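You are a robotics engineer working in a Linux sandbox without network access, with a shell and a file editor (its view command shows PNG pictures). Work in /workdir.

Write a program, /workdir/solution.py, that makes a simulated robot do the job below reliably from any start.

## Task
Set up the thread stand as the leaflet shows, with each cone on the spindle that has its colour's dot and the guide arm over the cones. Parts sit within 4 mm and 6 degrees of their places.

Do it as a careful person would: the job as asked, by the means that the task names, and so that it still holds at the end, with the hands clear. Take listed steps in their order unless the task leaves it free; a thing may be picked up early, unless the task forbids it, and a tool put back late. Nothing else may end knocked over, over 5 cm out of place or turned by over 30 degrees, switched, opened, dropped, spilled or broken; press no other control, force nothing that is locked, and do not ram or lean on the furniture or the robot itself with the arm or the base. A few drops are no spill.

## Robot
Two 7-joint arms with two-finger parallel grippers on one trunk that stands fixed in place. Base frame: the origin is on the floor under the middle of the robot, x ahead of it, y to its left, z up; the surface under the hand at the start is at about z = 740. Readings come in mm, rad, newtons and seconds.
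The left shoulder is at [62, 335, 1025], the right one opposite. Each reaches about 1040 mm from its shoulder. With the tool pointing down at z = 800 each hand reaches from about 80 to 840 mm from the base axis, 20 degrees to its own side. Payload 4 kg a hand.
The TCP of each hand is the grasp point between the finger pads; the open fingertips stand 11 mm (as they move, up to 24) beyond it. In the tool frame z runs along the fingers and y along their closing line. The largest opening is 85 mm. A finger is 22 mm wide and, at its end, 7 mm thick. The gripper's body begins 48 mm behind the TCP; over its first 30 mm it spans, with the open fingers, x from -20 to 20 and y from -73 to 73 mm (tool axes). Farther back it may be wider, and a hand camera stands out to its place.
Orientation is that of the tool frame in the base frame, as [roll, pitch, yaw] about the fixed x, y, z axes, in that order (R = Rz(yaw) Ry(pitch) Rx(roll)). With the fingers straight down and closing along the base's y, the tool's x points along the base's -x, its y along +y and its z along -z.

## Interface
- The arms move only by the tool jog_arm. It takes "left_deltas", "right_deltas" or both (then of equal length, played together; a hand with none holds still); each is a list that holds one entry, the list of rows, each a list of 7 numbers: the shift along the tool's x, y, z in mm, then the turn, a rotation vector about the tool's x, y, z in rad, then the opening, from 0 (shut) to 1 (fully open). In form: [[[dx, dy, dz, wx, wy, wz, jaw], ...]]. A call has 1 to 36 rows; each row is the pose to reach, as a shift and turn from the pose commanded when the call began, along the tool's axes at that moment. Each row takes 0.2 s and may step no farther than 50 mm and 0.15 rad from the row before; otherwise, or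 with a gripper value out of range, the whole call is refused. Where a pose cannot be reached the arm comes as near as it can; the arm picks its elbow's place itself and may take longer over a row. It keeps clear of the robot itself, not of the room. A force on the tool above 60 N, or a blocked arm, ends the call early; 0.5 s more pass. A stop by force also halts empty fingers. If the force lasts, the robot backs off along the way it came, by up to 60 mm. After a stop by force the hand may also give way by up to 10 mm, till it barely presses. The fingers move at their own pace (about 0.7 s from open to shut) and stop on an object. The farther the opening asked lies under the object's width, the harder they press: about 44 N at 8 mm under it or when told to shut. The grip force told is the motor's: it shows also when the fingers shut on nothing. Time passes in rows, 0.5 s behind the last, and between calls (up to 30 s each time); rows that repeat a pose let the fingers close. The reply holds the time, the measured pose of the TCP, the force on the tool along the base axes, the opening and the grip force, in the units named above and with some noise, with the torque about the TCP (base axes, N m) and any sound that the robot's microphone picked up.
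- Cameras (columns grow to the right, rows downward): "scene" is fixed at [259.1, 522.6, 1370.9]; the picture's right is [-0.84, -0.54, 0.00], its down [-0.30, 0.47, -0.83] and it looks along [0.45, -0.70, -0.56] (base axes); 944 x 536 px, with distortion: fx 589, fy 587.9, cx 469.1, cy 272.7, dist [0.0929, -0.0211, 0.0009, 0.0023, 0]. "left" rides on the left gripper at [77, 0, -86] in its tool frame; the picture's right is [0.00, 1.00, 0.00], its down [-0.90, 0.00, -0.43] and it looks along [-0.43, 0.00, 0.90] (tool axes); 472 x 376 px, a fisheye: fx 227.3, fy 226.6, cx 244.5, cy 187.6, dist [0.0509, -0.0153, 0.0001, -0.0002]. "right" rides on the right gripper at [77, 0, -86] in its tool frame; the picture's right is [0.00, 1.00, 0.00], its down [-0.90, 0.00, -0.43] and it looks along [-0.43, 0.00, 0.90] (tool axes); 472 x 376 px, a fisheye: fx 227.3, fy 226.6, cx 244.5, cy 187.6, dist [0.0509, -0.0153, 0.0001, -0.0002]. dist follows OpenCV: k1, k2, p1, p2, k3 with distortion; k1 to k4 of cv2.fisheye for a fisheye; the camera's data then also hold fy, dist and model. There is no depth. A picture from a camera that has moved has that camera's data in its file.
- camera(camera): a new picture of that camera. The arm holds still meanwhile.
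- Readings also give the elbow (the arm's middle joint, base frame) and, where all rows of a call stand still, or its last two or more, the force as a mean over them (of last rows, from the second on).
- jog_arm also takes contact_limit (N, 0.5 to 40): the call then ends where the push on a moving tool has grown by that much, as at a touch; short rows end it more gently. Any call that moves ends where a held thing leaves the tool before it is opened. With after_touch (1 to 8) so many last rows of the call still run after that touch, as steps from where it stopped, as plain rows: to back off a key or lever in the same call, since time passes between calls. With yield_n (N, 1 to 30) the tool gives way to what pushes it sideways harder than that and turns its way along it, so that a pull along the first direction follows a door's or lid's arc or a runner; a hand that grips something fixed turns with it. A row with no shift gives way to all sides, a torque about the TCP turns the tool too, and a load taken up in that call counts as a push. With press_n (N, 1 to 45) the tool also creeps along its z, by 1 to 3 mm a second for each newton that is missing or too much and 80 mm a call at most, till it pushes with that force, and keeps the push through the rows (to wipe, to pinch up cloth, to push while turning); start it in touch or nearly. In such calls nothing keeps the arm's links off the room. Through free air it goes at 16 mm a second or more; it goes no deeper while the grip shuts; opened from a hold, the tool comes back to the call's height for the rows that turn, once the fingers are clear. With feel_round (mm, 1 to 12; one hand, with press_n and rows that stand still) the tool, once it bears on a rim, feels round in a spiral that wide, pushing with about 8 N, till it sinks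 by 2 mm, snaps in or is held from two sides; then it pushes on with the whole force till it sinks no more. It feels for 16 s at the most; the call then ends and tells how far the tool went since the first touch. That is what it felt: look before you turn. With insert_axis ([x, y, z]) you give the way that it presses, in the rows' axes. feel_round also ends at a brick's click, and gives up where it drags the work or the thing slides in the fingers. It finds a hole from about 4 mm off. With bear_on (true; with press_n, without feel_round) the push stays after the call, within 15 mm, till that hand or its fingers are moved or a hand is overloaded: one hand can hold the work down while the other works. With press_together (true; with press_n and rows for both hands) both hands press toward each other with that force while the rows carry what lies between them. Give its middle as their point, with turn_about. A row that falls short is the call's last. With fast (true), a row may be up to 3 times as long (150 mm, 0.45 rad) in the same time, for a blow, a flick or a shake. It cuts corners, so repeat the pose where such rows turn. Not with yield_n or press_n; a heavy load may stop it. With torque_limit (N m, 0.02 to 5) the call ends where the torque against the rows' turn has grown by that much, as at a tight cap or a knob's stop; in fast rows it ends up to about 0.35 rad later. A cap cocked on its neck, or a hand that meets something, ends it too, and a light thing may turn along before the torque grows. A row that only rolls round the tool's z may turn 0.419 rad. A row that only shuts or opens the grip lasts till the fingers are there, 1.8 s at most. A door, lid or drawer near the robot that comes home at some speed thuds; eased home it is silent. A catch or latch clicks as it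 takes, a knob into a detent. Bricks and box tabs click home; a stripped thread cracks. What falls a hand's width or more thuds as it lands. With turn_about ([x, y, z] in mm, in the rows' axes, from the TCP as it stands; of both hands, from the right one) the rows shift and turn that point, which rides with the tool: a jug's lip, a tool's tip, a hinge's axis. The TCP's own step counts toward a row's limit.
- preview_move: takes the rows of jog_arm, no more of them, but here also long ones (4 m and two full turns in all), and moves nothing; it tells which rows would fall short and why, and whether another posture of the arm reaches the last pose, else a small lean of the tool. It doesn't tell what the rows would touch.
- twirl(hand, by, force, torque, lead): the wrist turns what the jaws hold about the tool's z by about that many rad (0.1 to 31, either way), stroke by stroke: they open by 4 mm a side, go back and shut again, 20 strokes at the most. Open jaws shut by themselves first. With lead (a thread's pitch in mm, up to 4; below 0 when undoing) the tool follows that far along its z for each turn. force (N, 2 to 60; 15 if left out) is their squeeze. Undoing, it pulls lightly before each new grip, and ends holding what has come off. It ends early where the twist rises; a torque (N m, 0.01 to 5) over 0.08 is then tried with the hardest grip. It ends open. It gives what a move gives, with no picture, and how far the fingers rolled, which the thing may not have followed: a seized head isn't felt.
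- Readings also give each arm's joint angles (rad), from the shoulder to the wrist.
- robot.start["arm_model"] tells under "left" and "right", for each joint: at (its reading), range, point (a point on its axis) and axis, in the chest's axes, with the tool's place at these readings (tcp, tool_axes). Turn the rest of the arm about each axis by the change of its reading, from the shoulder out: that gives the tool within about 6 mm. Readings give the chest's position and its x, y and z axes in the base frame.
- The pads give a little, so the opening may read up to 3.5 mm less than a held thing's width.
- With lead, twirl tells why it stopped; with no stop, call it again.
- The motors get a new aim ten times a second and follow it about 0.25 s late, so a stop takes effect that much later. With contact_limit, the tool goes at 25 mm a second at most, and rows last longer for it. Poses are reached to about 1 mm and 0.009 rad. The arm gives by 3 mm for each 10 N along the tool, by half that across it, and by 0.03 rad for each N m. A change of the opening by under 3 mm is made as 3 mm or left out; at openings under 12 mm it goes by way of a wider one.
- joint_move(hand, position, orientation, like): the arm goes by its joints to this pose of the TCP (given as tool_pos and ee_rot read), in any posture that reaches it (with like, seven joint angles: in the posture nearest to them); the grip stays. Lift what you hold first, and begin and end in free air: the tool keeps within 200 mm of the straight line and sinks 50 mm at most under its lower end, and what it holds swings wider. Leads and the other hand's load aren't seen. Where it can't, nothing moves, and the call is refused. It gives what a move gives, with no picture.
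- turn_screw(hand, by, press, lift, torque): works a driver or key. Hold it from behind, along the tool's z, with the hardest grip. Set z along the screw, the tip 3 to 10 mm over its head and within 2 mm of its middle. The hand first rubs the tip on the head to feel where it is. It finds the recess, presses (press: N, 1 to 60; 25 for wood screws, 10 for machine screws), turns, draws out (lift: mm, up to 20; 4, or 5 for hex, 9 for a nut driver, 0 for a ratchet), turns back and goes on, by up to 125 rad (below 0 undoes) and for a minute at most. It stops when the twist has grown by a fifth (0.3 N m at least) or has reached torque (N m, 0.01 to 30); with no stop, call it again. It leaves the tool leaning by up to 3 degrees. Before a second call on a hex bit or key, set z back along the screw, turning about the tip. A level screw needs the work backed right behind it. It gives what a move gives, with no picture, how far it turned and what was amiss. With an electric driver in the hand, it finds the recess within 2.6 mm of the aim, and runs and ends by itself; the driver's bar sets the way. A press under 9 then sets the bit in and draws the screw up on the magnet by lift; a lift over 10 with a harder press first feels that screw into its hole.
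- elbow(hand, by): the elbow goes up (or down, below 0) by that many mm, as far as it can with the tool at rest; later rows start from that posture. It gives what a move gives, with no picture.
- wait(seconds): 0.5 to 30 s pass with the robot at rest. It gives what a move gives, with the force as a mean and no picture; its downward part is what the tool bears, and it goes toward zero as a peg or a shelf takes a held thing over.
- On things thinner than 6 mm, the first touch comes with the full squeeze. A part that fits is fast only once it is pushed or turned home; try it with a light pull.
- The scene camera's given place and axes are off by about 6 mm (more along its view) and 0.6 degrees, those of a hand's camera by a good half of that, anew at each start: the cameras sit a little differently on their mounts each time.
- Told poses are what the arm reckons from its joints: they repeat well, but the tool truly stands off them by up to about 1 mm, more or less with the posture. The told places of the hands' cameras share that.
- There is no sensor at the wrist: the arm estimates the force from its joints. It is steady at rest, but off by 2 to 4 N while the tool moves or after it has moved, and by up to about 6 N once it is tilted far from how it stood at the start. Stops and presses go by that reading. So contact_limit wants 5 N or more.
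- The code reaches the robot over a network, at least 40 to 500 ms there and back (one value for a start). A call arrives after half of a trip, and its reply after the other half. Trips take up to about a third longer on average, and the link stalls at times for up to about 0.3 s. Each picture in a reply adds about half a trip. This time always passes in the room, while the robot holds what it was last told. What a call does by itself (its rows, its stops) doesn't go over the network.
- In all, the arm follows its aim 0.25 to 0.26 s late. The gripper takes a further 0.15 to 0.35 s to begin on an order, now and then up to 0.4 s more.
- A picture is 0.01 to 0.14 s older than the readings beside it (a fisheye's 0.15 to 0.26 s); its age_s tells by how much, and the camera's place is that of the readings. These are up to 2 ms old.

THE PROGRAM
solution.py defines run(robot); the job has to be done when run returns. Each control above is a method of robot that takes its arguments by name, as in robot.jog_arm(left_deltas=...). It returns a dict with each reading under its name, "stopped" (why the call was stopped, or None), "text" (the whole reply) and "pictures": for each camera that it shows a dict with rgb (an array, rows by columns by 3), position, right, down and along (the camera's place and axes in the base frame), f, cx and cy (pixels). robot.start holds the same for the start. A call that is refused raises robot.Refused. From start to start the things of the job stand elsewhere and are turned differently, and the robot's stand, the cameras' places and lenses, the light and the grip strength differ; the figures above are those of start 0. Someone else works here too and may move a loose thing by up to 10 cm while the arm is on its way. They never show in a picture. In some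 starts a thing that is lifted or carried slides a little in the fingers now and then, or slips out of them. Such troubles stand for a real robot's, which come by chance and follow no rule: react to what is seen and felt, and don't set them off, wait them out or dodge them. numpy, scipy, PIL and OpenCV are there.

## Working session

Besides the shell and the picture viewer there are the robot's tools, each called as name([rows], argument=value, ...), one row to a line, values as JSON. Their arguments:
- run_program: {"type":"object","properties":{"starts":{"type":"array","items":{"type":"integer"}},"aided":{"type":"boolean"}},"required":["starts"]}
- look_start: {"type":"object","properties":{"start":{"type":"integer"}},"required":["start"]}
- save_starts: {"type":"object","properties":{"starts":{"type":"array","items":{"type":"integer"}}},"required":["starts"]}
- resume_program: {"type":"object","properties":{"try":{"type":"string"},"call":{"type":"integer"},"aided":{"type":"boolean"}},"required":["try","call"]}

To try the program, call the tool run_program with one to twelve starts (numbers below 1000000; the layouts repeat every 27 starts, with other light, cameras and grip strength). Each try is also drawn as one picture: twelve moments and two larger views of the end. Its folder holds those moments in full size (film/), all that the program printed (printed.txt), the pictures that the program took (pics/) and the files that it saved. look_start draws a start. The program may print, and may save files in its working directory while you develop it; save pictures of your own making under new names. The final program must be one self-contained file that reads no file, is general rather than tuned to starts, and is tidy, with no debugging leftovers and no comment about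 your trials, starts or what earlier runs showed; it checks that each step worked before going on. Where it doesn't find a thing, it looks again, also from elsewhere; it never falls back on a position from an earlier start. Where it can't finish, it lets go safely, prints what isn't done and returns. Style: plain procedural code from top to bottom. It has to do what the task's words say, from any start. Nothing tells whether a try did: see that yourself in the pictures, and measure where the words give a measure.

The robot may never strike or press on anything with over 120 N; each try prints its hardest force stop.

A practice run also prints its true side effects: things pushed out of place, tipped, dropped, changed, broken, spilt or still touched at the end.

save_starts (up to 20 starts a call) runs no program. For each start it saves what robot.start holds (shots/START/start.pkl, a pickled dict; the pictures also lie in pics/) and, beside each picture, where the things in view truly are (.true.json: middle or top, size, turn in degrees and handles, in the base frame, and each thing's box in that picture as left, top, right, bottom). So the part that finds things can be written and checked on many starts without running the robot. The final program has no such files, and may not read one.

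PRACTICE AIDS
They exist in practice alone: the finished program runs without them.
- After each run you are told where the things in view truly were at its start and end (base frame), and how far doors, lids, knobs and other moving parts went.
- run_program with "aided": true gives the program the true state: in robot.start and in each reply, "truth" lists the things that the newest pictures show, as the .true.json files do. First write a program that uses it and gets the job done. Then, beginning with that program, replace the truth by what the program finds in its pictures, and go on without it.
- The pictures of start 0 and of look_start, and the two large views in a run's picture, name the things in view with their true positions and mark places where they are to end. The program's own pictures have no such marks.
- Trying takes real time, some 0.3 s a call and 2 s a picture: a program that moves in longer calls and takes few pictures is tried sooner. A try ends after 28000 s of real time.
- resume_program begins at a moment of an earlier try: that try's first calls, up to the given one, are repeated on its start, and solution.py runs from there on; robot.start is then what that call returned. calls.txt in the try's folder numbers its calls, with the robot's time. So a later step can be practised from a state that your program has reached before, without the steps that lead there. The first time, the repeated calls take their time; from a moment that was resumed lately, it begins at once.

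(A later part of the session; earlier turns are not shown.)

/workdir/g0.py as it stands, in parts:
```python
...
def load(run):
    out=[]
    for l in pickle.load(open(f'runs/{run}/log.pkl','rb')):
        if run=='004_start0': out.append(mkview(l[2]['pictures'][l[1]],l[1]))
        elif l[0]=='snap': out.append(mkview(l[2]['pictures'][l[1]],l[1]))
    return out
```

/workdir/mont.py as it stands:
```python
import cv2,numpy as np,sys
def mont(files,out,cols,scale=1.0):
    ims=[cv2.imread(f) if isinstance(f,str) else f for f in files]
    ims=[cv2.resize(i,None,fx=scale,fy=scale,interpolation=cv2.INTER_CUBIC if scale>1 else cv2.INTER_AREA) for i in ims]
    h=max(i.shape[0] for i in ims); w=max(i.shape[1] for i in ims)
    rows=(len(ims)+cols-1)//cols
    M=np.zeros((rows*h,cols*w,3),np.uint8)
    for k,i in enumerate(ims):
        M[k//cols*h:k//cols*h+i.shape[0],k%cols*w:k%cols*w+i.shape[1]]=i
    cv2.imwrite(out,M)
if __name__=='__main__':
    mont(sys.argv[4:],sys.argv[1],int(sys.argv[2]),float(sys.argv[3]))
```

```bash
cd /workdir && cat p2_vision.py
```

```text
# ---------------------------------------------------------------- pictures

# How each hand camera sits off its told place: a shift and a turn in the camera's axes.
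MOUNTS = {hand: np.zeros(6) for hand in HANDS}
MOUNT_SLACK = np.array([4.0, 4.0, 5.0, 0.4, 0.4, 0.4])
VIEW_SLACK = np.array([0.5, 0.5, 0.5, 0.06, 0.06, 0.06])
ON_TABLE = np.array([15.0, 15.0, 0.2, 0.02, 0.02, 10.0])
FIXED = np.full(6, 1e-3)


def ramp(values, low, high):
    return np.clip((values - low) / (high - low), 0, 1).astype(np.float32)


def tone_maps(image):
    """For each pixel, how much it looks like wood, like each thread colour, or colourless."""
    logs = np.log(cv2.GaussianBlur(image, (0, 0), 0.6) + 10)
    red, blue = logs[..., 0] - logs[..., 1], logs[..., 2] - logs[..., 1]
    wood = (red > 0.25) & (red < 0.55) & (blue < -0.45) & (blue > -0.9)
    level = 115.0
    if wood.sum() > 3000:
        red = red - np.clip(np.median(red[wood]) - 0.39, -0.07, 0.07)
        blue = blue - np.clip(np.median(blue[wood]) + 0.63, -0.07, 0.07)
        level = float(np.median(image[..., 1][wood]))
    tinted = ramp(-red - 0.65 * blue - 0.1 * (image[..., 0] > 247), 0.14, 0.28)
    yellow = tinted * ramp(-blue + red, 0.6, 0.85)
    pink = ramp(red + blue, 0.22, 0.4)
    rest = (1 - tinted) * (1 - pink)
    warm = ramp(red - blue, 0.42, 0.66)
    return {
        "pink": pink,
        "green": tinted - yellow,
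        "yellow": yellow,
        "wood": rest * warm * ramp(-red, -0.72, -0.6),
        "plain": rest * (1 - warm),
        "light": image[..., 1] / level,
        "red": red,
        "blue": blue,
    }


def aim_view(view, own=0.0):
    """Sets a view's place from its told place, its camera's mount and its own small error."""
    off = MOUNTS[view["hand"]] + own
    position, axes = view["told"]
    view["p"], view["R"] = position + axes @ off[:3], axes @ turned(off[3:])


def make_view(picture, hand, tool, others=()):
    """A hand camera's picture with its lens, its colour maps and the mask of its free pixels."""
    axes = Rotation.from_matrix(np.column_stack([picture["right"], picture["down"], picture["along"]])).as_matrix()
    image = picture["rgb"].astype(np.float32)
    view = {
        "hand": hand,
        "image": image,
        "told": (np.array(picture["position"], float), axes),
        "focal": np.array([picture["f"], picture["fy"]]),
        "centre": np.array([picture["cx"], picture["cy"]]),
        "lens": np.array(picture["dist"], float),
        "maps": tone_maps(image),
        "others": list(others),
    }
    aim_view(view)
    free = (cv2.blur(image.max(2), (5, 5)) > 7).astype(np.uint8)
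    free = cv2.erode(free, np.ones((7, 7), np.uint8), borderValue=0)
    fingers = np.zeros_like(free)
    for body in finger_bodies(tool["gap"]):
        points = np.vstack([body, (body[:, None] + body[None]).reshape(-1, 3) / 2])
        pixels = project(view, to_world(tool, points))
        cv2.fillConvexPoly(fingers, cv2.convexHull(pixels.round().astype(np.int32)), 1)
    spread = 5 if MOUNTS[hand].any() else 21
    view["free"] = (free > cv2.dilate(fingers, np.ones((spread, spread), np.uint8))).astype(np.float32)
    return view


def project(view, points):
    local = (points - view["p"]) @ view["R"]
    across = np.hypot(local[..., 0], local[..., 1]) + 1e-9
    angle = np.arctan2(across, local[..., 2])
    k, square = view["lens"], np.minimum(angle, 1.4) ** 2
    bent = angle * (1 + square * (k[0] + square * (k[1] + square * (k[2] + square * k[3]))))
    return local[..., :2] * (bent / across)[..., None] * view["focal"] + view["centre"]


def pick(image, pixels, method=cv2.INTER_LINEAR):
    """An image's values at an array of pixels, 0 outside it."""
    if pixels.size == 0:
        return np.zeros(pixels.shape[:-1] + image.shape[2:], np.float32)
    grid = pixels.astype(np.float32).reshape(len(pixels), -1, 2)
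    return cv2.remap(image, grid, None, method).reshape(pixels.shape[:-1] + image.shape[2:])


def in_sight(view, points, blockers, margin=2.0):
    seen = pick(view["free"], project(view, points)) > 0.9
    for blocker in list(blockers) + view["others"]:
        if seen.any():
            seen[seen] = ~hidden_by(blocker, view["p"], points[seen], margin)
    return seen


def edges_in_view(view, thing, which, blockers):
    """The points of a thing's outline or marks that a view shows, with their outward normals in it."""
    rows = thing["shape"][which]
    toward = to_local(thing, view["p"]) - rows[:, :3]
    rows = rows[((toward * rows[:, 9:12]).sum(1) > 0) != ((toward * rows[:, 12:15]).sum(1) > 0)]
    points = to_world(thing, rows[:, :3])
    outward = rows[:, 6:9] @ thing["R"].T
    seen = in_sight(view, points, [b for b in blockers if b is not thing and b is not thing.get("was")])
    if which == "outline":
        behind = points + 0.6 * outward
        seen &= ~hidden_by(thing, view["p"], view["p"] + 2 * (behind - view["p"]), -0.1)
    else:
        seen &= ~hidden_by(thing, view["p"], points, -0.5)
    rows, points, outward = rows[seen], points[seen], outward[seen]
    pixels = project(view, points)
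    along = project(view, points + 0.5 * rows[:, 3:6] @ thing["R"].T) - pixels
    normals = along[:, ::-1] * [1, -1] / (np.linalg.norm(along, axis=1, keepdims=True) + 1e-9)
    normals *= np.sign((normals * (project(view, points + 0.5 * outward) - pixels)).sum(1))[:, None]
    return rows, pixels, normals


def match_edges(view, thing, which, blockers, reach):
    """Seeks each edge point along its normal. Returns the points, where they show, normals and weights."""
    rows, pixels, normals = edges_in_view(view, thing, which, blockers)
    steps = np.arange(-reach - 2, reach + 2.01, 0.5)
    line = pixels[:, None] + steps[:, None] * normals[:, None]
    aside = 0.7 * (normals[:, ::-1] * [1, -1])[:, None]
    colours = sum(pick(view["image"], line + side * aside, cv2.INTER_CUBIC) for side in (-1, 0, 1)) / 3
    change = colours[:, 2:] - colours[:, :-2]
    slope = np.linalg.norm(change, axis=2)
    inner = slope[:, 3:-3]
    strength = inner / (colours[:, 4:-4].mean(2) + 40)
    strength *= (inner >= slope[:, 2:-4]) & (inner >= slope[:, 4:-2]) & (pick(view["free"], line[:, 4:-4]) > 0.9)
    if which == "outline":
        tone = pick(view["maps"][thing["tone"]], line)
        strength *= (0.15 + tone[:, :-8]) * (1.15 - tone[:, 8:] * (0.9 if thing.get("on_wood", True) else 0.3))
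    else:
        darkest = colours.min(2)
        strength *= (darkest[:, 5:-3] - darkest[:, 3:-5]) * rows[:, 15:] >= 0
    ranked = np.sqrt(strength) * np.exp(-0.5 * (steps[4:-4] / reach) ** 2)
    best, every = ranked.argmax(1), np.arange(len(rows))
    before, peak, after = (slope[every, best + k] for k in (2, 3, 4))
    offsets = steps[best + 4] + 0.25 * (after - before) / np.maximum(2 * peak - before - after, 1e-3)
    weights = ramp(strength[every, best], 0.03, 0.15)
    return rows[:, :3], pixels + np.clip(offsets, -reach, reach)[:, None] * normals, normals, weights


def refine(things, views, blockers=(), reaches=(5, 3, 2, 1.5), calibrate=False):
    """Fits the poses of things, and the small errors of the views, to the edges in the pictures.

    A thing's slack tells how far it may shift and turn, along the axes and about the origin of its
    pivot. Afterwards its fit tells what share of its visible edge points the pictures bear out.
    """
    starts = [(t["p"].copy(), t["R"].copy(), t.get("pivot") or {"p": t["p"].copy(), "R": np.eye(3)}) for t in things]
    slack = [t.get("slack", ON_TABLE) for t in things] + [v.get("slack", VIEW_SLACK) for v in views]
    slack = np.concatenate(slack + [MOUNT_SLACK if calibrate else FIXED] * 2)
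    state = np.zeros(len(slack))
    blocks = state.reshape(-1, 6)
    blockers = [b for b in blockers if not any(b is t or b is t.get("was") for t in things)] + list(things)

    def settle():
        for thing, (p, R, pivot), block in zip(things, starts, blocks):
            turn = turned(pivot["R"] @ block[3:])
            thing["p"], thing["R"] = pivot["p"] + pivot["R"] @ block[:3] + turn @ (p - pivot["p"]), turn @ R
        for view, block in zip(views, blocks[len(things):]):
            aim_view(view, block + blocks[HANDS.index(view["hand"]) - 2])

    settle()
    for reach in reaches:
        matches = []
        for i, thing in enumerate(things):
            for j, view in enumerate(views):
                found = [match_edges(view, thing, which, blockers, reach) for which in ("outline", "marks")]
                matches.append((i, j, *(np.concatenate(column) for column in zip(*found))))
        for _ in range(4):
            matrix, vector = np.diag(slack ** -2.0), -state / slack ** 2
            tally = np.zeros((len(things), 2))
            for i, j, local, targets, normals, weights in matches:
                view, pivot = views[j], starts[i][2]
                points = to_world(things[i], local)
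                pixels = project(view, points)
                errors = ((targets - pixels) * normals).sum(1)
                pull = np.stack([((project(view, points + 0.1 * e) - pixels) * normals).sum(1) * 10 for e in np.eye(3)], 1)
                of_thing = np.hstack([pull @ pivot["R"], np.radians(np.cross(points - pivot["p"], pull)) @ pivot["R"]])
                of_view = -np.hstack([pull @ view["R"], np.radians(np.cross(points - view["p"], pull)) @ view["R"]])
                rates = np.hstack([of_thing, of_view, of_view])
                firsts = (6 * i, 6 * (len(things) + j), len(state) - 12 + 6 * HANDS.index(view["hand"]))
                index = np.concatenate([np.arange(first, first + 6) for first in firsts])
                trust = weights / (1 + (errors / (0.3 * reach)) ** 2)
                matrix[np.ix_(index, index)] += rates.T @ (rates * trust[:, None])
                vector[index] += rates.T @ (errors * trust)
                tally[i] += ((np.abs(errors) < 0.9) & (weights > 0.2)).sum(), len(errors)
            state += np.linalg.solve(matrix, vector)
            settle()
    doubt = np.sqrt(np.diag(np.linalg.inv(matrix))).reshape(-1, 6)
    for thing, (good, count), spread in zip(things, tally, doubt):
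        thing.update(fit=good / max(count, 1), support=int(good), doubt=spread)
    if calibrate:
        for hand, block in zip(HANDS, blocks[-2:]):
            MOUNTS[hand] = MOUNTS[hand] + block


# ---------------------------------------------------------------- finding things on the table

CELL = 2.5
MAP_X = np.arange(230.0, 1100.0, CELL)
MAP_Y = np.arange(-780.0, 680.0, CELL)

# How each kind can rest: its tilt, the height of its origin, of its middle, and the yaws to try.
RESTS = {
    "stand": [(np.eye(3), 0.0, PLATE_TOP, range(0, 180, 4))],
    "dish": [(np.eye(3), 0.0, 7.0, [0])],
    "holder": [(np.eye(3), 0.0, 21.0, [0])],
    "cone": [(np.eye(3), 0.0, 50.0, [0])],
    "mast": [(spin("y", 90), 6.0, 8.0, range(0, 180, 3))],
    "guide": [(np.eye(3), 0.0, 7.0, range(0, 360, 4))],
}


def top_map(views, tone, height, xs=MAP_X, ys=MAP_Y):
    """The mean of a colour map over the views on a level plane, and which cells any view shows."""
    points = np.stack([*np.meshgrid(xs, ys, indexing="ij"), np.full((len(xs), len(ys)), TABLE + height)], -1)
    total, weights, most = (np.zeros(points.shape[:2], np.float32) for _ in range(3))
    for view in views:
        pixels, way = project(view, points), points - view["p"]
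        steep = -way[..., 2] / np.linalg.norm(way, axis=2)
        weight = pick(view["free"], pixels) * (steep > 0.4) * (steep ** 3).astype(np.float32)
        values = pick(view["maps"][tone], pixels)
        total += weight * values
        weights += weight
        most = np.maximum(most, values * (weight > 0.02))
    return total / (weights + 1e-4), weights > 0.02, most


def footprint(shape, R, size):
    """The cells that a shape covers from above, with its origin in the middle."""
    cover = np.zeros((2 * size + 1, 2 * size + 1), np.uint8)
    for body in shape["bodies"]:
        corners = ((body @ R.T)[:, 1::-1] / CELL + size) * 16
        cv2.fillConvexPoly(cover, cv2.convexHull(corners.round().astype(np.int32)), 1, shift=4)
    return cover


def likely_places(kind, tone, views, rest, count, near=None, radius=0.0):
    """Poses at which the kind's footprint matches the colour map best."""
    tilt, height, middle, yaws = rest
    shape, xs, ys = SHAPES[kind], MAP_X, MAP_Y
    if near is not None:
        xs, ys = (axis[np.abs(axis - c) < radius + shape["radius"] + 20] for axis, c in zip((xs, ys), near))
    if min(len(xs), len(ys)) < 4:
        return []
    values, seen, _ = top_map(views, tone, middle, xs, ys)
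    values = np.where(seen, values, 0.4).astype(np.float32)
    size = int(shape["radius"] / CELL) + 8
    best, best_yaw = np.full(values.shape, -1.0), np.zeros(values.shape)
    for yaw in yaws:
        cover = footprint(shape, spin("z", yaw) @ tilt, size)
        core = cv2.erode(cover, np.ones((2, 2), np.uint8))
        rim = cv2.dilate(cover, np.ones((11, 11), np.uint8)) - cv2.dilate(cover, np.ones((3, 3), np.uint8))
        score = cv2.filter2D(values, -1, (core / core.sum() - rim / rim.sum()).astype(np.float32))
        best_yaw[score > best] = yaw
        best = np.maximum(best, score)
    if near is not None:
        best[np.hypot(xs[:, None] - near[0], ys[None] - near[1]) > radius] = -1
    places = []
    while len(places) < count and best.max() > 0.25:
        i, j = np.unravel_index(best.argmax(), best.shape)
        places.append(make_thing(kind, [xs[i], ys[j], TABLE + height], spin("z", best_yaw[i, j]) @ tilt, tone))
        best[np.hypot(xs[:, None] - xs[i], ys[None] - ys[j]) < 30] = -1
    return places


def outline_score(thing, views, blockers=()):
    """The share of a thing's visible outline that has its colour inside and wood outside."""
    scores = []
    for view in views:
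        _, pixels, normals = edges_in_view(view, thing, "outline", blockers)
        depth = 1.5
        if thing["kind"] == "cone":
            depth = 8 * view["focal"][0] / np.linalg.norm(thing["p"] - view["p"])
        inside = np.maximum(*(pick(view["maps"][thing["tone"]], pixels - k * depth * normals) for k in (1, 1.7)))
        outside = pick(view["maps"]["wood"], pixels + 2.0 * normals)
        scores.append(inside * outside)
    scores = np.concatenate(scores)
    return float(scores.sum() / (len(scores) + 8))


def tone_at(views, tone, points, blockers=()):
    """The median of a colour map at some points over the views that show them; nan if none does."""
    values = [pick(v["maps"][tone], project(v, points[in_sight(v, points, blockers)])) for v in views]
    values = np.concatenate(values)
    return float(np.median(values)) if len(values) else np.nan


def dot_tones(stand, views, blockers=()):
    """For each spindle, how much its dot shows of each thread colour."""
    hues = np.array([[0.85, 0.5], [-0.95, -0.3], [0.3, -0.95]])
    spots = [to_world(stand, lathe([(2.5, PLATE_TOP)], x, DOT_Y, 6)) for x in SPINDLE_X]
    seen = [[tone_at(views, "red", spot, blockers) - 0.03, tone_at(views, "blue", spot, blockers) + 0.08] for spot in spots]
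    return np.nan_to_num(seen) @ hues.T


# The brightness of each colourless kind against the wood's, and points at which to take it.
BRIGHTNESS = {
    "dish": (0.45, 1.9, lathe([(15, 6)], sides=8)),
    "holder": (1.0, 9.0, lathe([(7, 38), (6, 21)], sides=6)),
    "mast": (0.65, 9.0, box((0,), (0,), range(-80, 81, 20))),
    "guide": (0.0, 0.85, box((-60, -40, -20, 20, 40, 60), (BAR_Y,), (6,))),
}


def find(kind, tone, views, blockers=(), count=1, near=None, radius=0.0):
    """The best matches for a kind of thing resting on the table, the best first."""
    found = []
    for rest in RESTS[kind]:
        for thing in likely_places(kind, tone, views, rest, count + 3, near, radius):
            if kind == "stand":
                other = dict(thing, R=thing["R"] @ spin("z", 180))
                thing = max((thing, other), key=lambda t: dot_tones(t, views).max(1).sum())
            refine([thing], views, blockers, reaches=(8, 5, 3, 2))
            thing["score"] = outline_score(thing, views, blockers)
            if kind in BRIGHTNESS:
                low, high, points = BRIGHTNESS[kind]
                if not low < tone_at(views, "light", to_world(thing, points), blockers) < high:
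                    continue
            if thing["score"] > 0.4:
                found.append(thing)
    chosen = []
    for thing in sorted(found, key=lambda t: -t["score"] - t["fit"]):
        skin = to_world(thing, thing["shape"]["skin"])
        if all(distance_to(other, skin) > -2 and np.linalg.norm(other["p"] - thing["p"]) > 20 for other in chosen):
            chosen.append(thing)
    return chosen[:count]
```

```bash
cd /workdir && cat p3_motion.py p4_survey.py p9_test.py dev.py
```

```text
# ---------------------------------------------------------------- the arms

UPPER_ARM, FOREARM, WRIST_TO_TCP = 421.0, 314.0, 309.5
LONGEST_REACH = 724.0
SIDE = {"left": 1.0, "right": -1.0}

# Per hand: the commanded pose with its unwound heading and opening, the shoulder, the load.
ARMS = {}
# The newest readings, the things on the table and the height map of everything else.
WORLD = {}


class Trouble(Exception):
    """A step did not go as planned."""


def other_hand(hand):
    return "right" if hand == "left" else "left"


def wrapped(degrees):
    return (degrees + 180.0) % 360.0 - 180.0


def tool_axes(heading, lean):
    """The tool pointing down with its camera toward a heading, and leaning that way."""
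    return spin("z", heading) @ spin("y", -lean) @ np.diag([1.0, -1.0, -1.0])


def heading_of(R):
    return float(np.degrees(np.arctan2(R[0, 1], -R[1, 1])))


def bearing(hand, p):
    way = p - ARMS[hand]["shoulder"]
    return float(np.degrees(np.arctan2(way[1], way[0])))


def pose_for(hand, p, R):
    """A pose with its heading unwound to the turn that the wrist can make there."""
    ahead = bearing(hand, p)
    return {"p": np.array(p, float), "R": R, "heading": ahead + wrapped(heading_of(R) - ahead)}


def shifted(pose, way):
    return {"p": pose["p"] + way, "R": pose["R"], "heading": pose["heading"]}


def measured(hand):
    """The hand as the newest readings tell it."""
    reply = WORLD["reply"]
    R = Rotation.from_euler("xyz", reply[hand + "_ee_rot"]).as_matrix()
    heading, gap = ARMS[hand]["heading"], reply[hand + "_finger_gap"]
    return {
        "p": np.array(reply[hand + "_tool_pos"], float),
        "R": R,
        "heading": heading + wrapped(heading_of(R) - heading),
        "gap": gap,
        "shape": hand_shape(gap),
    }


def wake_up(robot):
    WORLD.update(reply=robot.start, loose=[], placed=[], stand=None, heights=None)
    for hand in HANDS:
        shoulder = np.add(robot.start["chest position"], robot.start["arm_model"][hand]["point"][0]) * [1, 1, 0]
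        shoulder[2] = robot.start["chest position"][2]
        ARMS[hand] = {"heading": -180.0 * SIDE[hand], "opening": 85.0, "shoulder": shoulder, "load": None}
        adopt_pose(hand)


def adopt_pose(hand):
    now = measured(hand)
    ARMS[hand].update(p=now["p"], R=now["R"], heading=now["heading"])


def rows_for(hand, poses, opening):
    """The rows of jog_arm that lead through some poses."""
    arm, rows, last = ARMS[hand], [], np.zeros(3)
    for pose in poses:
        turn = Rotation.from_matrix(arm["R"].T @ pose["R"]).as_rotvec()
        size = np.linalg.norm(turn)
        if size > 1e-6:
            turn = min((turn, turn * (1 - 2 * np.pi / size)), key=lambda t: np.linalg.norm(t - last))
        rows.append([float(x) for x in (*(arm["R"].T @ (pose["p"] - arm["p"])), *turn, np.clip(opening / 85.0, 0, 1))])
        last = turn
    return rows


def follow(robot, hand, poses, opening=None, rest=1, **options):
    """Moves a hand through closely spaced poses. Returns why it was stopped, or None."""
    arm = ARMS[hand]
    if opening is not None:
        arm["opening"] = opening
    poses = list(poses) + [poses[-1]] * rest
    while poses:
        count = 1
        while count < min(36, len(poses)) and np.linalg.norm(turn_of(arm["R"].T @ poses[count]["R"])) < 120:
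            count += 1
        rows, goal, poses = rows_for(hand, poses[:count], arm["opening"]), poses[count - 1], poses[count:]
        WORLD["reply"] = robot.jog_arm(**{hand + "_deltas": [rows]}, **options)
        arm.update(p=goal["p"], R=goal["R"], heading=goal["heading"])
        now, stopped = measured(hand), WORLD["reply"]["stopped"]
        astray = np.linalg.norm(now["p"] - goal["p"]) > 5 or np.linalg.norm(turn_of(now["R"] @ goal["R"].T)) > 2
        if stopped or astray:
            adopt_pose(hand)
            return stopped or "the arm fell short"
    return None


def sweep(a, b, step=42.0, turn=6.5, ease=True):
    """Closely spaced poses from a to b, turning about the vertical by the change of heading."""
    yaw = b["heading"] - a["heading"]
    rest = turn_of(a["R"].T @ spin("z", -yaw) @ b["R"])
    span = max(np.linalg.norm(b["p"] - a["p"]) / step, (abs(yaw) + 0.6 * np.linalg.norm(rest)) / turn, np.linalg.norm(rest) / turn)
    count = int(np.ceil(span * (1.25 if ease else 1.0) + (1.0 if ease and span > 0.1 else 1e-6)))
    shares = np.arange(1, count + 1) / count
    if ease:
        shares = 0.6 * shares + 0.2 * (1 - np.cos(np.pi * shares))
    return [
        {
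            "p": a["p"] + s * (b["p"] - a["p"]),
            "R": spin("z", s * yaw) @ a["R"] @ turned(s * rest),
            "heading": a["heading"] + s * yaw,
        }
        for s in shares
    ]


def nudge(robot, hand, way, opening=None, rest=1, step=42.0, **options):
    """A straight move by so many mm in the base frame."""
    arm = ARMS[hand]
    return follow(robot, hand, sweep(arm, shifted(arm, way), step, ease=not options), opening, rest, **options)


def set_opening(robot, hand, opening):
    return follow(robot, hand, [shifted(ARMS[hand], 0.0)], opening, rest=2)


def strain(hand, p, R):
    """How awkward a pose is for the arm with its elbow up: 0 is easy, inf is out of reach."""
    way = p - WRIST_TO_TCP * R[:, 2] - ARMS[hand]["shoulder"]
    length = np.linalg.norm(way)
    if not 270 < length < LONGEST_REACH:
        return np.inf
    ahead = way / length
    lateral = np.cross(UP, ahead) / np.linalg.norm(np.cross(UP, ahead))
    drop = np.arccos((length ** 2 + FOREARM ** 2 - UPPER_ARM ** 2) / (2 * length * FOREARM))
    forearm = np.cos(drop) * ahead - np.sin(drop) * np.cross(ahead, lateral)
    bend = angle_between(forearm, R[:, 2])
    roll = abs(np.degrees(np.arctan2(R[:, 2] @ lateral, R[:, 2] @ np.cross(lateral, forearm))))
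    twist = abs(np.degrees(np.arctan2(forearm @ R[:, 1], forearm @ R[:, 0])))
    swing = abs(wrapped(heading_of(R) - bearing(hand, p)))
    if bend > 112 or swing > 168:
        return np.inf
    excess = np.array([(length - 690) / 25, (330 - length) / 30, (32 - bend) / 14, (bend - 95) / 12, (roll - 70) / 45, (twist - 130) / 20, (swing - 130) / 25])
    return float((np.maximum(excess, 0) ** 2).sum())


def within_reach(hand, pose):
    """The pose, drawn toward the shoulder if the arm is too short for it."""
    way = pose["p"] - WRIST_TO_TCP * pose["R"][:, 2] - ARMS[hand]["shoulder"]
    level = np.hypot(way[0], way[1])
    spare = np.sqrt(max((LONGEST_REACH + 2) ** 2 - way[2] ** 2, 1.0)) - level
    return shifted(pose, min(spare, 0.0) * way * [1, 1, 0] / level)


def carried(pose, load):
    """The held thing as it stands when the tool has a pose."""
    return dict(load["thing"], p=to_world(pose, load["p"]), R=pose["R"] @ load["R"], was=load["thing"])


def hold_of(pose, thing):
    """A thing's pose in the frame of the tool."""
    return {"thing": thing.get("was", thing), "p": to_local(pose, thing["p"]), "R": pose["R"].T @ thing["R"]}


def tool_for(hand, load, p, R):
    """The tool pose that gives a held thing a pose."""
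    axes = R @ load["R"].T
    return pose_for(hand, p - axes @ load["p"], axes)


def things_about():
    stand = WORLD["stand"]
    return WORLD["loose"] + WORLD["placed"] + ([stand] if stand else [])


def hand_and_load(hand):
    now, load = measured(hand), ARMS[hand]["load"]
    return [now] + ([carried(now, load)] if load else [])


def obstacles_for(hand, but=None):
    return [t for t in things_about() if t is not but] + hand_and_load(other_hand(hand))


def clearance(body, obstacles, horizon=30.0):
    """The least distance of a hand or thing from some things and from what the height map holds."""
    skin = to_world(body, body["shape"]["skin"])
    least = horizon
    if WORLD["heights"] is not None:
        i = np.clip((skin[:, 0] - MAP_X[0]) / CELL, 0, len(MAP_X) - 1).astype(int)
        j = np.clip((skin[:, 1] - MAP_Y[0]) / CELL, 0, len(MAP_Y) - 1).astype(int)
        heights = WORLD["heights"][i, j]
        least = min(least, np.where(heights > 0, skin[:, 2] - TABLE - heights + 10, horizon).min())
    low, high = skin.min(0) - horizon, skin.max(0) + horizon
    for thing in obstacles:
        points = to_world(thing, thing["shape"]["skin"])
        if least > 0 and (points.max(0) > low).all() and (points.min(0) < high).all():
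            least = distance_to(body, points, distance_to(thing, skin, least))
    return least


def room_at(pose, opening, load, obstacles):
    """The clearance of a hand and its load at a pose, the table included."""
    bodies = [dict(pose, shape=hand_shape(opening))] + ([carried(pose, load)] if load else [])
    above = min(to_world(body, body["shape"]["skin"])[:, 2].min() for body in bodies) - TABLE
    return min([above] + [clearance(body, obstacles) for body in bodies])


def route(hand, start, goal, opening, load, obstacles, margin=20.0):
    """Poses that lead up, across and down to a goal, at the lowest height that is clear."""
    for rise in (0, 20, 40, 60, 85, 110, 140, 180, 230):
        height = max(start["p"][2], goal["p"][2]) + rise
        first, last = (within_reach(hand, shifted(end, UP * (height - end["p"][2]))) for end in (start, goal))
        across = [within_reach(hand, pose) for pose in sweep(first, last)]
        if all(room_at(pose, opening, load, obstacles) >= margin for pose in sweep(first, last, 25.0, 12.0, False) + [first] + across[1::3]):
            up = sweep(start, first) if np.linalg.norm(first["p"] - start["p"]) > 0.5 else []
            down = sweep(last, goal) if np.linalg.norm(last["p"] - goal["p"]) > 0.5 else []
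            return up + across + down
    return None


def feasible(robot, hand, poses):
    """Whether the arm, from its present posture, can follow a path."""
    keep = np.unique(np.linspace(0, len(poses) - 1, min(len(poses), 36)).round().astype(int))
    try:
        reply = robot.preview_move(**{hand + "_deltas": [rows_for(hand, [poses[k] for k in keep], ARMS[hand]["opening"])]})
    except robot.Refused:
        return False
    return "would fall short" not in reply["text"] or "would fall short: none" in reply["text"]


def travel(robot, hand, goal, opening=None, but=None, margin=20.0):
    """Takes a hand, with what it holds, to a pose by a clear way."""
    arm = ARMS[hand]
    width = measured(hand)["gap"] if opening is None else opening
    path = route(hand, arm, goal, width, arm["load"], obstacles_for(hand, but), margin)
    if path is None:
        raise Trouble(f"no clear way for the {hand} hand")
    stopped = follow(robot, hand, path, opening)
    if stopped:
        raise Trouble(stopped)


def photograph(robot, hand):
    picture = robot.camera(camera=hand)["pictures"][hand]
    return make_view(picture, hand, measured(hand), hand_and_load(other_hand(hand))[:1])


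def park_pose(hand):
    return pose_for(hand, [450.0, 400.0 * SIDE[hand], 1030.0], tool_axes(0, 0))


def park(robot, hand):
    """Takes a hand out of the way and gives its arm an easy posture."""
    goal = park_pose(hand)
    if np.linalg.norm(ARMS[hand]["p"] - goal["p"]) > 5 or np.linalg.norm(turn_of(ARMS[hand]["R"] @ goal["R"].T)) > 3:
        try:
            travel(robot, hand, goal, 85.0)
        except Trouble:
            if ARMS[hand]["p"][2] < 1000:
                raise
    joints = WORLD["reply"][hand + "_joint angles"]
    if joints[5] < 0.3 or abs(joints[2]) > 0.7 or abs(joints[4]) > 1.0 or np.linalg.norm(ARMS[hand]["p"] - goal["p"]) > 5:
        angles = Rotation.from_matrix(goal["R"]).as_euler("xyz")
        easy = [-0.18, 0.25, 0.0, 1.65, 0.0, 1.25, -0.18]
        WORLD["reply"] = robot.joint_move(hand=hand, position=goal["p"].tolist(), orientation=angles.tolist(), like=easy)
        ARMS[hand]["heading"] = goal["heading"]
        adopt_pose(hand)


# ---------------------------------------------------------------- looking over the table


def look_from(robot, hand, point, heading, height, leans=(10, 20, 0, 30)):
    """Takes a picture of a point from above, with the camera toward a heading. None if it can't."""
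    options = []
    inward = (ARMS[hand]["shoulder"] - point) * [1, 1, 0]
    inward /= np.linalg.norm(inward)
    for (rank, lean), back in itertools.product(enumerate(leans), (0, 40, 80, 120, 170)):
        R = tool_axes(heading, lean)
        eye, along = R @ [77.0, 0.0, -86.0], R @ [-0.5, 0.0, 0.87]
        p = point + along * (TABLE + height + eye[2] - point[2]) / along[2] - eye + back * inward
        options.append((strain(hand, p, R) + 0.2 * rank + back / 60, pose_for(hand, p, R)))
    for cost, pose in sorted(options, key=lambda option: option[0])[:4]:
        path = route(hand, ARMS[hand], pose, 85.0, None, obstacles_for(hand)) if cost < 6 else None
        if path and room_at(pose, 85.0, None, obstacles_for(hand)) >= 20 and feasible(robot, hand, path):
            follow(robot, hand, path, 85.0)
            return photograph(robot, hand)
    return None


def sweep_table(robot):
    """Pictures of the whole work area from both hands, which end parked."""
    views = []
    for hand in HANDS:
        for x, y, heading, lean in ((520, 340, -90, 0), (650, 380, 0, 18), (450, 400, 0, 0)):
            pose = pose_for(hand, [x, y * SIDE[hand], 1030.0], tool_axes(heading * SIDE[hand], lean))
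            travel(robot, hand, pose, 85.0)
            views.append(photograph(robot, hand))
        park(robot, hand)
    for hand in HANDS:
        for x, y, heading, lean in ((640, 90, 0, 18), (400, 70, 0, 0)):
            pose = pose_for(hand, [x, y * SIDE[hand], 1030.0], tool_axes(heading * SIDE[hand], lean))
            travel(robot, hand, pose, 85.0)
            views.append(photograph(robot, hand))
        park(robot, hand)
    return views


def calibrate(robot, views):
    """Finds the stand, and from all sides of it learns how the hand cameras sit on their mounts."""
    for view in views:
        view["slack"] = MOUNT_SLACK
    found = find("stand", "plain", views)
    if not found:
        raise Trouble("the stand is not to be seen")
    stand, close = found[0], []
    for hand in HANDS:
        centre = to_world(stand, [0, 0, PLATE_TOP])
        for turn, leans in ((70, (15, 5, 25)), (0, (25, 15, 35)), (-70, (15, 25, 5)), (-140, (0, -10, 10, -20))):
            close.append(look_from(robot, hand, centre, bearing(hand, centre) + turn * SIDE[hand], 190, leans))
        park(robot, hand)
    return stand, [view for view in close if view]


def run(robot):
    wake_up(robot)
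    views = [make_view(robot.start["pictures"][h], h, measured(h), [measured(other_hand(h))]) for h in HANDS]
    views += sweep_table(robot)
    stand, close = calibrate(robot, views)
    print(stand['p'], len(close))
import pickle,json,time
for _f in ('p1_shapes.py','p2_vision.py'): exec(compile(open('/workdir/'+_f).read(),_f,'exec'))
np.set_printoptions(precision=2,suppress=True,linewidth=170)
def toolof(r,h): return dict(p=np.array(r[h+'_tool_pos'],float),R=Rotation.from_euler('xyz',r[h+'_ee_rot']).as_matrix(),gap=r[h+'_finger_gap'])
def loadviews(run):
    return [make_view(l[2]['pictures'][l[1]],l[1],toolof(l[4],l[1])) if l[1]!='scene' else None for l in pickle.load(open(f'runs/{run}/log.pkl','rb')) if l[0]=='snap']
def overlay(v,things,blockers=(),s=2,mask=True):
    im=np.clip(v['image'],0,255)[:,:,::-1].astype(np.uint8)
    im=cv2.resize(im,None,fx=s,fy=s,interpolation=cv2.INTER_CUBIC)
    if mask:
        cs,_=cv2.findContours(cv2.resize(v['free'],None,fx=s,fy=s).round().astype(np.uint8),cv2.RETR_LIST,cv2.CHAIN_APPROX_NONE); cv2.drawContours(im,cs,-1,(255,255,0),1)
    for t in things:
        for w,c in (('outline',(255,0,0)),('marks',(0,0,255))):
            for p in edges_in_view(v,t,w,list(things)+list(blockers))[1]:
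                x,y=((p+.5)*s-.5).round().astype(int); cv2.circle(im,(int(x),int(y)),0 if s<3 else 1,c,-1)
    return im
def truth(s):
    th={}
    for c in ['scene','left','right']:
        for t in json.load(open(f'shots/{s}/pics/000_{c}.true.json'))['things']: th[(t['name'],tuple(t['centre']))]=t
    return list(th.values())
from mont import mont
```

```bash
cd /workdir && cat > showlog.py <<'EOF'
import pickle,sys,numpy as np
np.set_printoptions(precision=2,suppress=True,linewidth=200)
st,log=pickle.load(open(f'runs/{sys.argv[1]}/log.pkl','rb'))
a,b=int(sys.argv[2]),int(sys.argv[3])
if a==0:
    for h in ('left','right'): print(h,st[h+'_tool_pos'],st[h+'_joint angles'])
for i,(n,kw,r) in list(enumerate(log))[a:b+1]:
    if isinstance(r,str): print(i,n,r); continue
    if n=='camera': print(i,n,kw); continue
    h='left' if ('left_deltas' in kw or kw.get('hand')=='left') else 'right'
    rows=kw.get(h+'_deltas',[[[0]*7]])[0]
    o={k:v for k,v in kw.items() if 'deltas' not in k}
    if n=='preview_move': print(i,n,h,r['text'][:150].replace('\n',' ')); continue
    print(i,n,h,len(rows),np.array(rows[-1]),o,'| t',r.get('time_s'),np.array(r[h+'_tool_pos']),'F',np.array(r[h+'_contact_force']),'gap',r[h+'_finger_gap'],r['stopped'] and r['stopped'][:60], np.array(r[h+'_joint angles']) if len(sys.argv)>4 else '')
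    if len(sys.argv)>5: print(r['text'])
EOF
python3 showlog.py 006_start2 0 3 j t; python3 showlog.py 006_start11 0 3 j;  python3 showlog.py 006_start19 0 8 j; python3 - <<'EOF'
import pickle
st,log=pickle.load(open('/workdir/runs/006_start2/log.pkl','rb'))
print(st['arm_model']['left'])
EOF
```

```text
left [440.1, 446.4, 1065.0] [0.332, 0.255, 0.826, 1.574, -0.188, 1.395, -2.63]
right [376.2, -13.6, 1032.1] [0.733, 0.351, -0.072, 1.475, 0.024, 1.318, 2.335]
0 jog_arm left 23 [ -79.94 -106.39   34.94    0.      0.     -1.57    1.  ] {} | t 3.4 [ 491.9  375.9 1064.3] F [-0.8 -0.8  0. ] gap 85.3 None [ 0.63  1.04  2.07  1.47 -1.02  2.05 -3.06]
time_s: 3.4
left_tool_pos: [491.9, 375.9, 1064.3]
left_ee_rot: [3.141, 0.002, -2.112]
left_contact_force: [-0.8, -0.8, 0.0]
left_ft_torque: [0.13, 0.05, -0.1]
left_finger_gap: 85.3
left_gripper_force: 0.1
left_joint angles: [0.634, 1.04, 2.07, 1.468, -1.025, 2.051, -3.061]
left_elbow: [362.9, 125.0, 1233.1]
left hand out of reach, approached as far as the arm can: row 13 (row 13: joint 6, 7 at its end (1 is at the shoulder); short by 9.0 mm and 0.105 rad)
right_tool_pos: [376.2, -13.7, 1032.1]
right_ee_rot: [3.141, -0.002, -3.141]
right_contact_force: [0.6, -0.2, -0.5]
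right_ft_torque: [0.03, 0.13, 0.04]
right_finger_gap: 85.3
right_gripper_force: 0.0
right_joint angles: [0.733, 0.351, -0.072, 1.475, 0.024, 1.318, 2.335]
right_elbow: [171.0, -237.8, 1420.0]
left joints allow a turn about the tool's z of: [6.283, 0.0]
chest position: [0.0, -0.1, 1024.9]
chest axes: [[1.0, -0.0001, 0.0], [0.0001, 1.0, 0.0], [0.0, 0.0, 1.0]]
left [511.5, 362.8, 1028.5] [0.487, 0.438, 0.859, 1.489, -0.333, 1.368, -2.749]
right [451.3, -89.9, 1036.2] [0.209, 0.421, -0.518, 1.415, 0.209, 1.36, 2.409]
0 jog_arm left 21 [ -8.51 -22.8   -1.49   0.    -0.    -1.57   1.  ] {} | t 3.4 [ 516.1  349.6 1029.1] F [-1.  -1.9  1.3] gap 85.2 None [ 0.66  1.13  2.06  1.48 -1.12  2.05 -3.06]
left [525.9, 137.3, 996.5] [0.021, 0.586, -0.648, 1.333, 0.351, 1.337, 2.47]
right [473.6, -330.9, 1012.4] [0.806, 0.456, 1.203, 1.662, -0.438, 1.328, -2.67]
0 jog_arm left 22 [  5.24 202.71 -33.57   0.    -0.    -1.57   1.  ] {} | t 5.0 [ 519.9  339.3 1030.7] F [ 0.1  0.  -1.1] gap 85.0 None [-0.21  0.39 -0.28  1.43  0.11  1.33  1.49]
1 camera {'camera': 'left'}
2 jog_arm left 22 [ -40.   -130.      0.      0.25    0.25   -1.56    1.  ] {} | t 10.2 [ 650.5  379.4 1030.6] F [-2.1  0.2 -1.1] gap 85.0 None [-0.06  0.47  0.07  1.34 -0.08  1.02  0.15]
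3 camera {'camera': 'left'}
4 jog_arm left 8 [-190.21  -20.    -61.8    -0.     -0.31   -0.      1.  ] {} | t 12.5 [ 449.9  399.9 1030.4] F [ 0.  -0.8 -1.1] gap 85.0 None [-0.11  0.23  0.09  1.65 -0.02  1.26  0.21]
5 camera {'camera': 'left'}
6 jog_arm right 22 [-46.42  -9.17 -17.51   0.     0.     1.57   1.  ] {} | t 16.0 [ 501.4 -337.1 1029.2] F [ 0.6 -0.9 -0.2] gap 85.0 None [ 0.7   1.13  2.09  1.53 -1.1   2.05 -3.06]
{'at': [0.33196, 0.25534, 0.82502, 1.57464, -0.18937, 1.39487, -2.63108], 'range': [[-3.05433, 3.05433], [-2.19911, 2.19911], [-3.05433, 3.05433], [0.03491, 2.53073], [-3.05433, 3.05433], [-2.04204, 2.04204], [-3.05433, 3.05433]], 'point': [[60.0, 330.0, -128.4], [61.8, 335.1, 0.0], [114.1, 323.8, 203.6], [167.1, 300.9, 405.9], [349.1, 395.5, 368.3], [440.2, 446.3, 349.7], [440.3, 446.2, 182.3]], 'axis': [[0.0, 0.0, -1.0], [0.326, 0.9454, 0.0], [0.2387, -0.0823, 0.9676], [-0.4508, 0.8731, 0.1855], [0.8592, 0.4808, -0.1751], [-0.4883, 0.8727, 0.0002], [-0.0002, 0.0001, -1.0]], 'slides': [False, False, False, False, False, False, False], 'tcp': [440.2, 446.2, 40.2], 'tool_axes': [[-1.0, 0.0004, 0.0002], [0.0004, 1.0, 0.0001], [-0.0002, 0.0001, -1.0]]}
```

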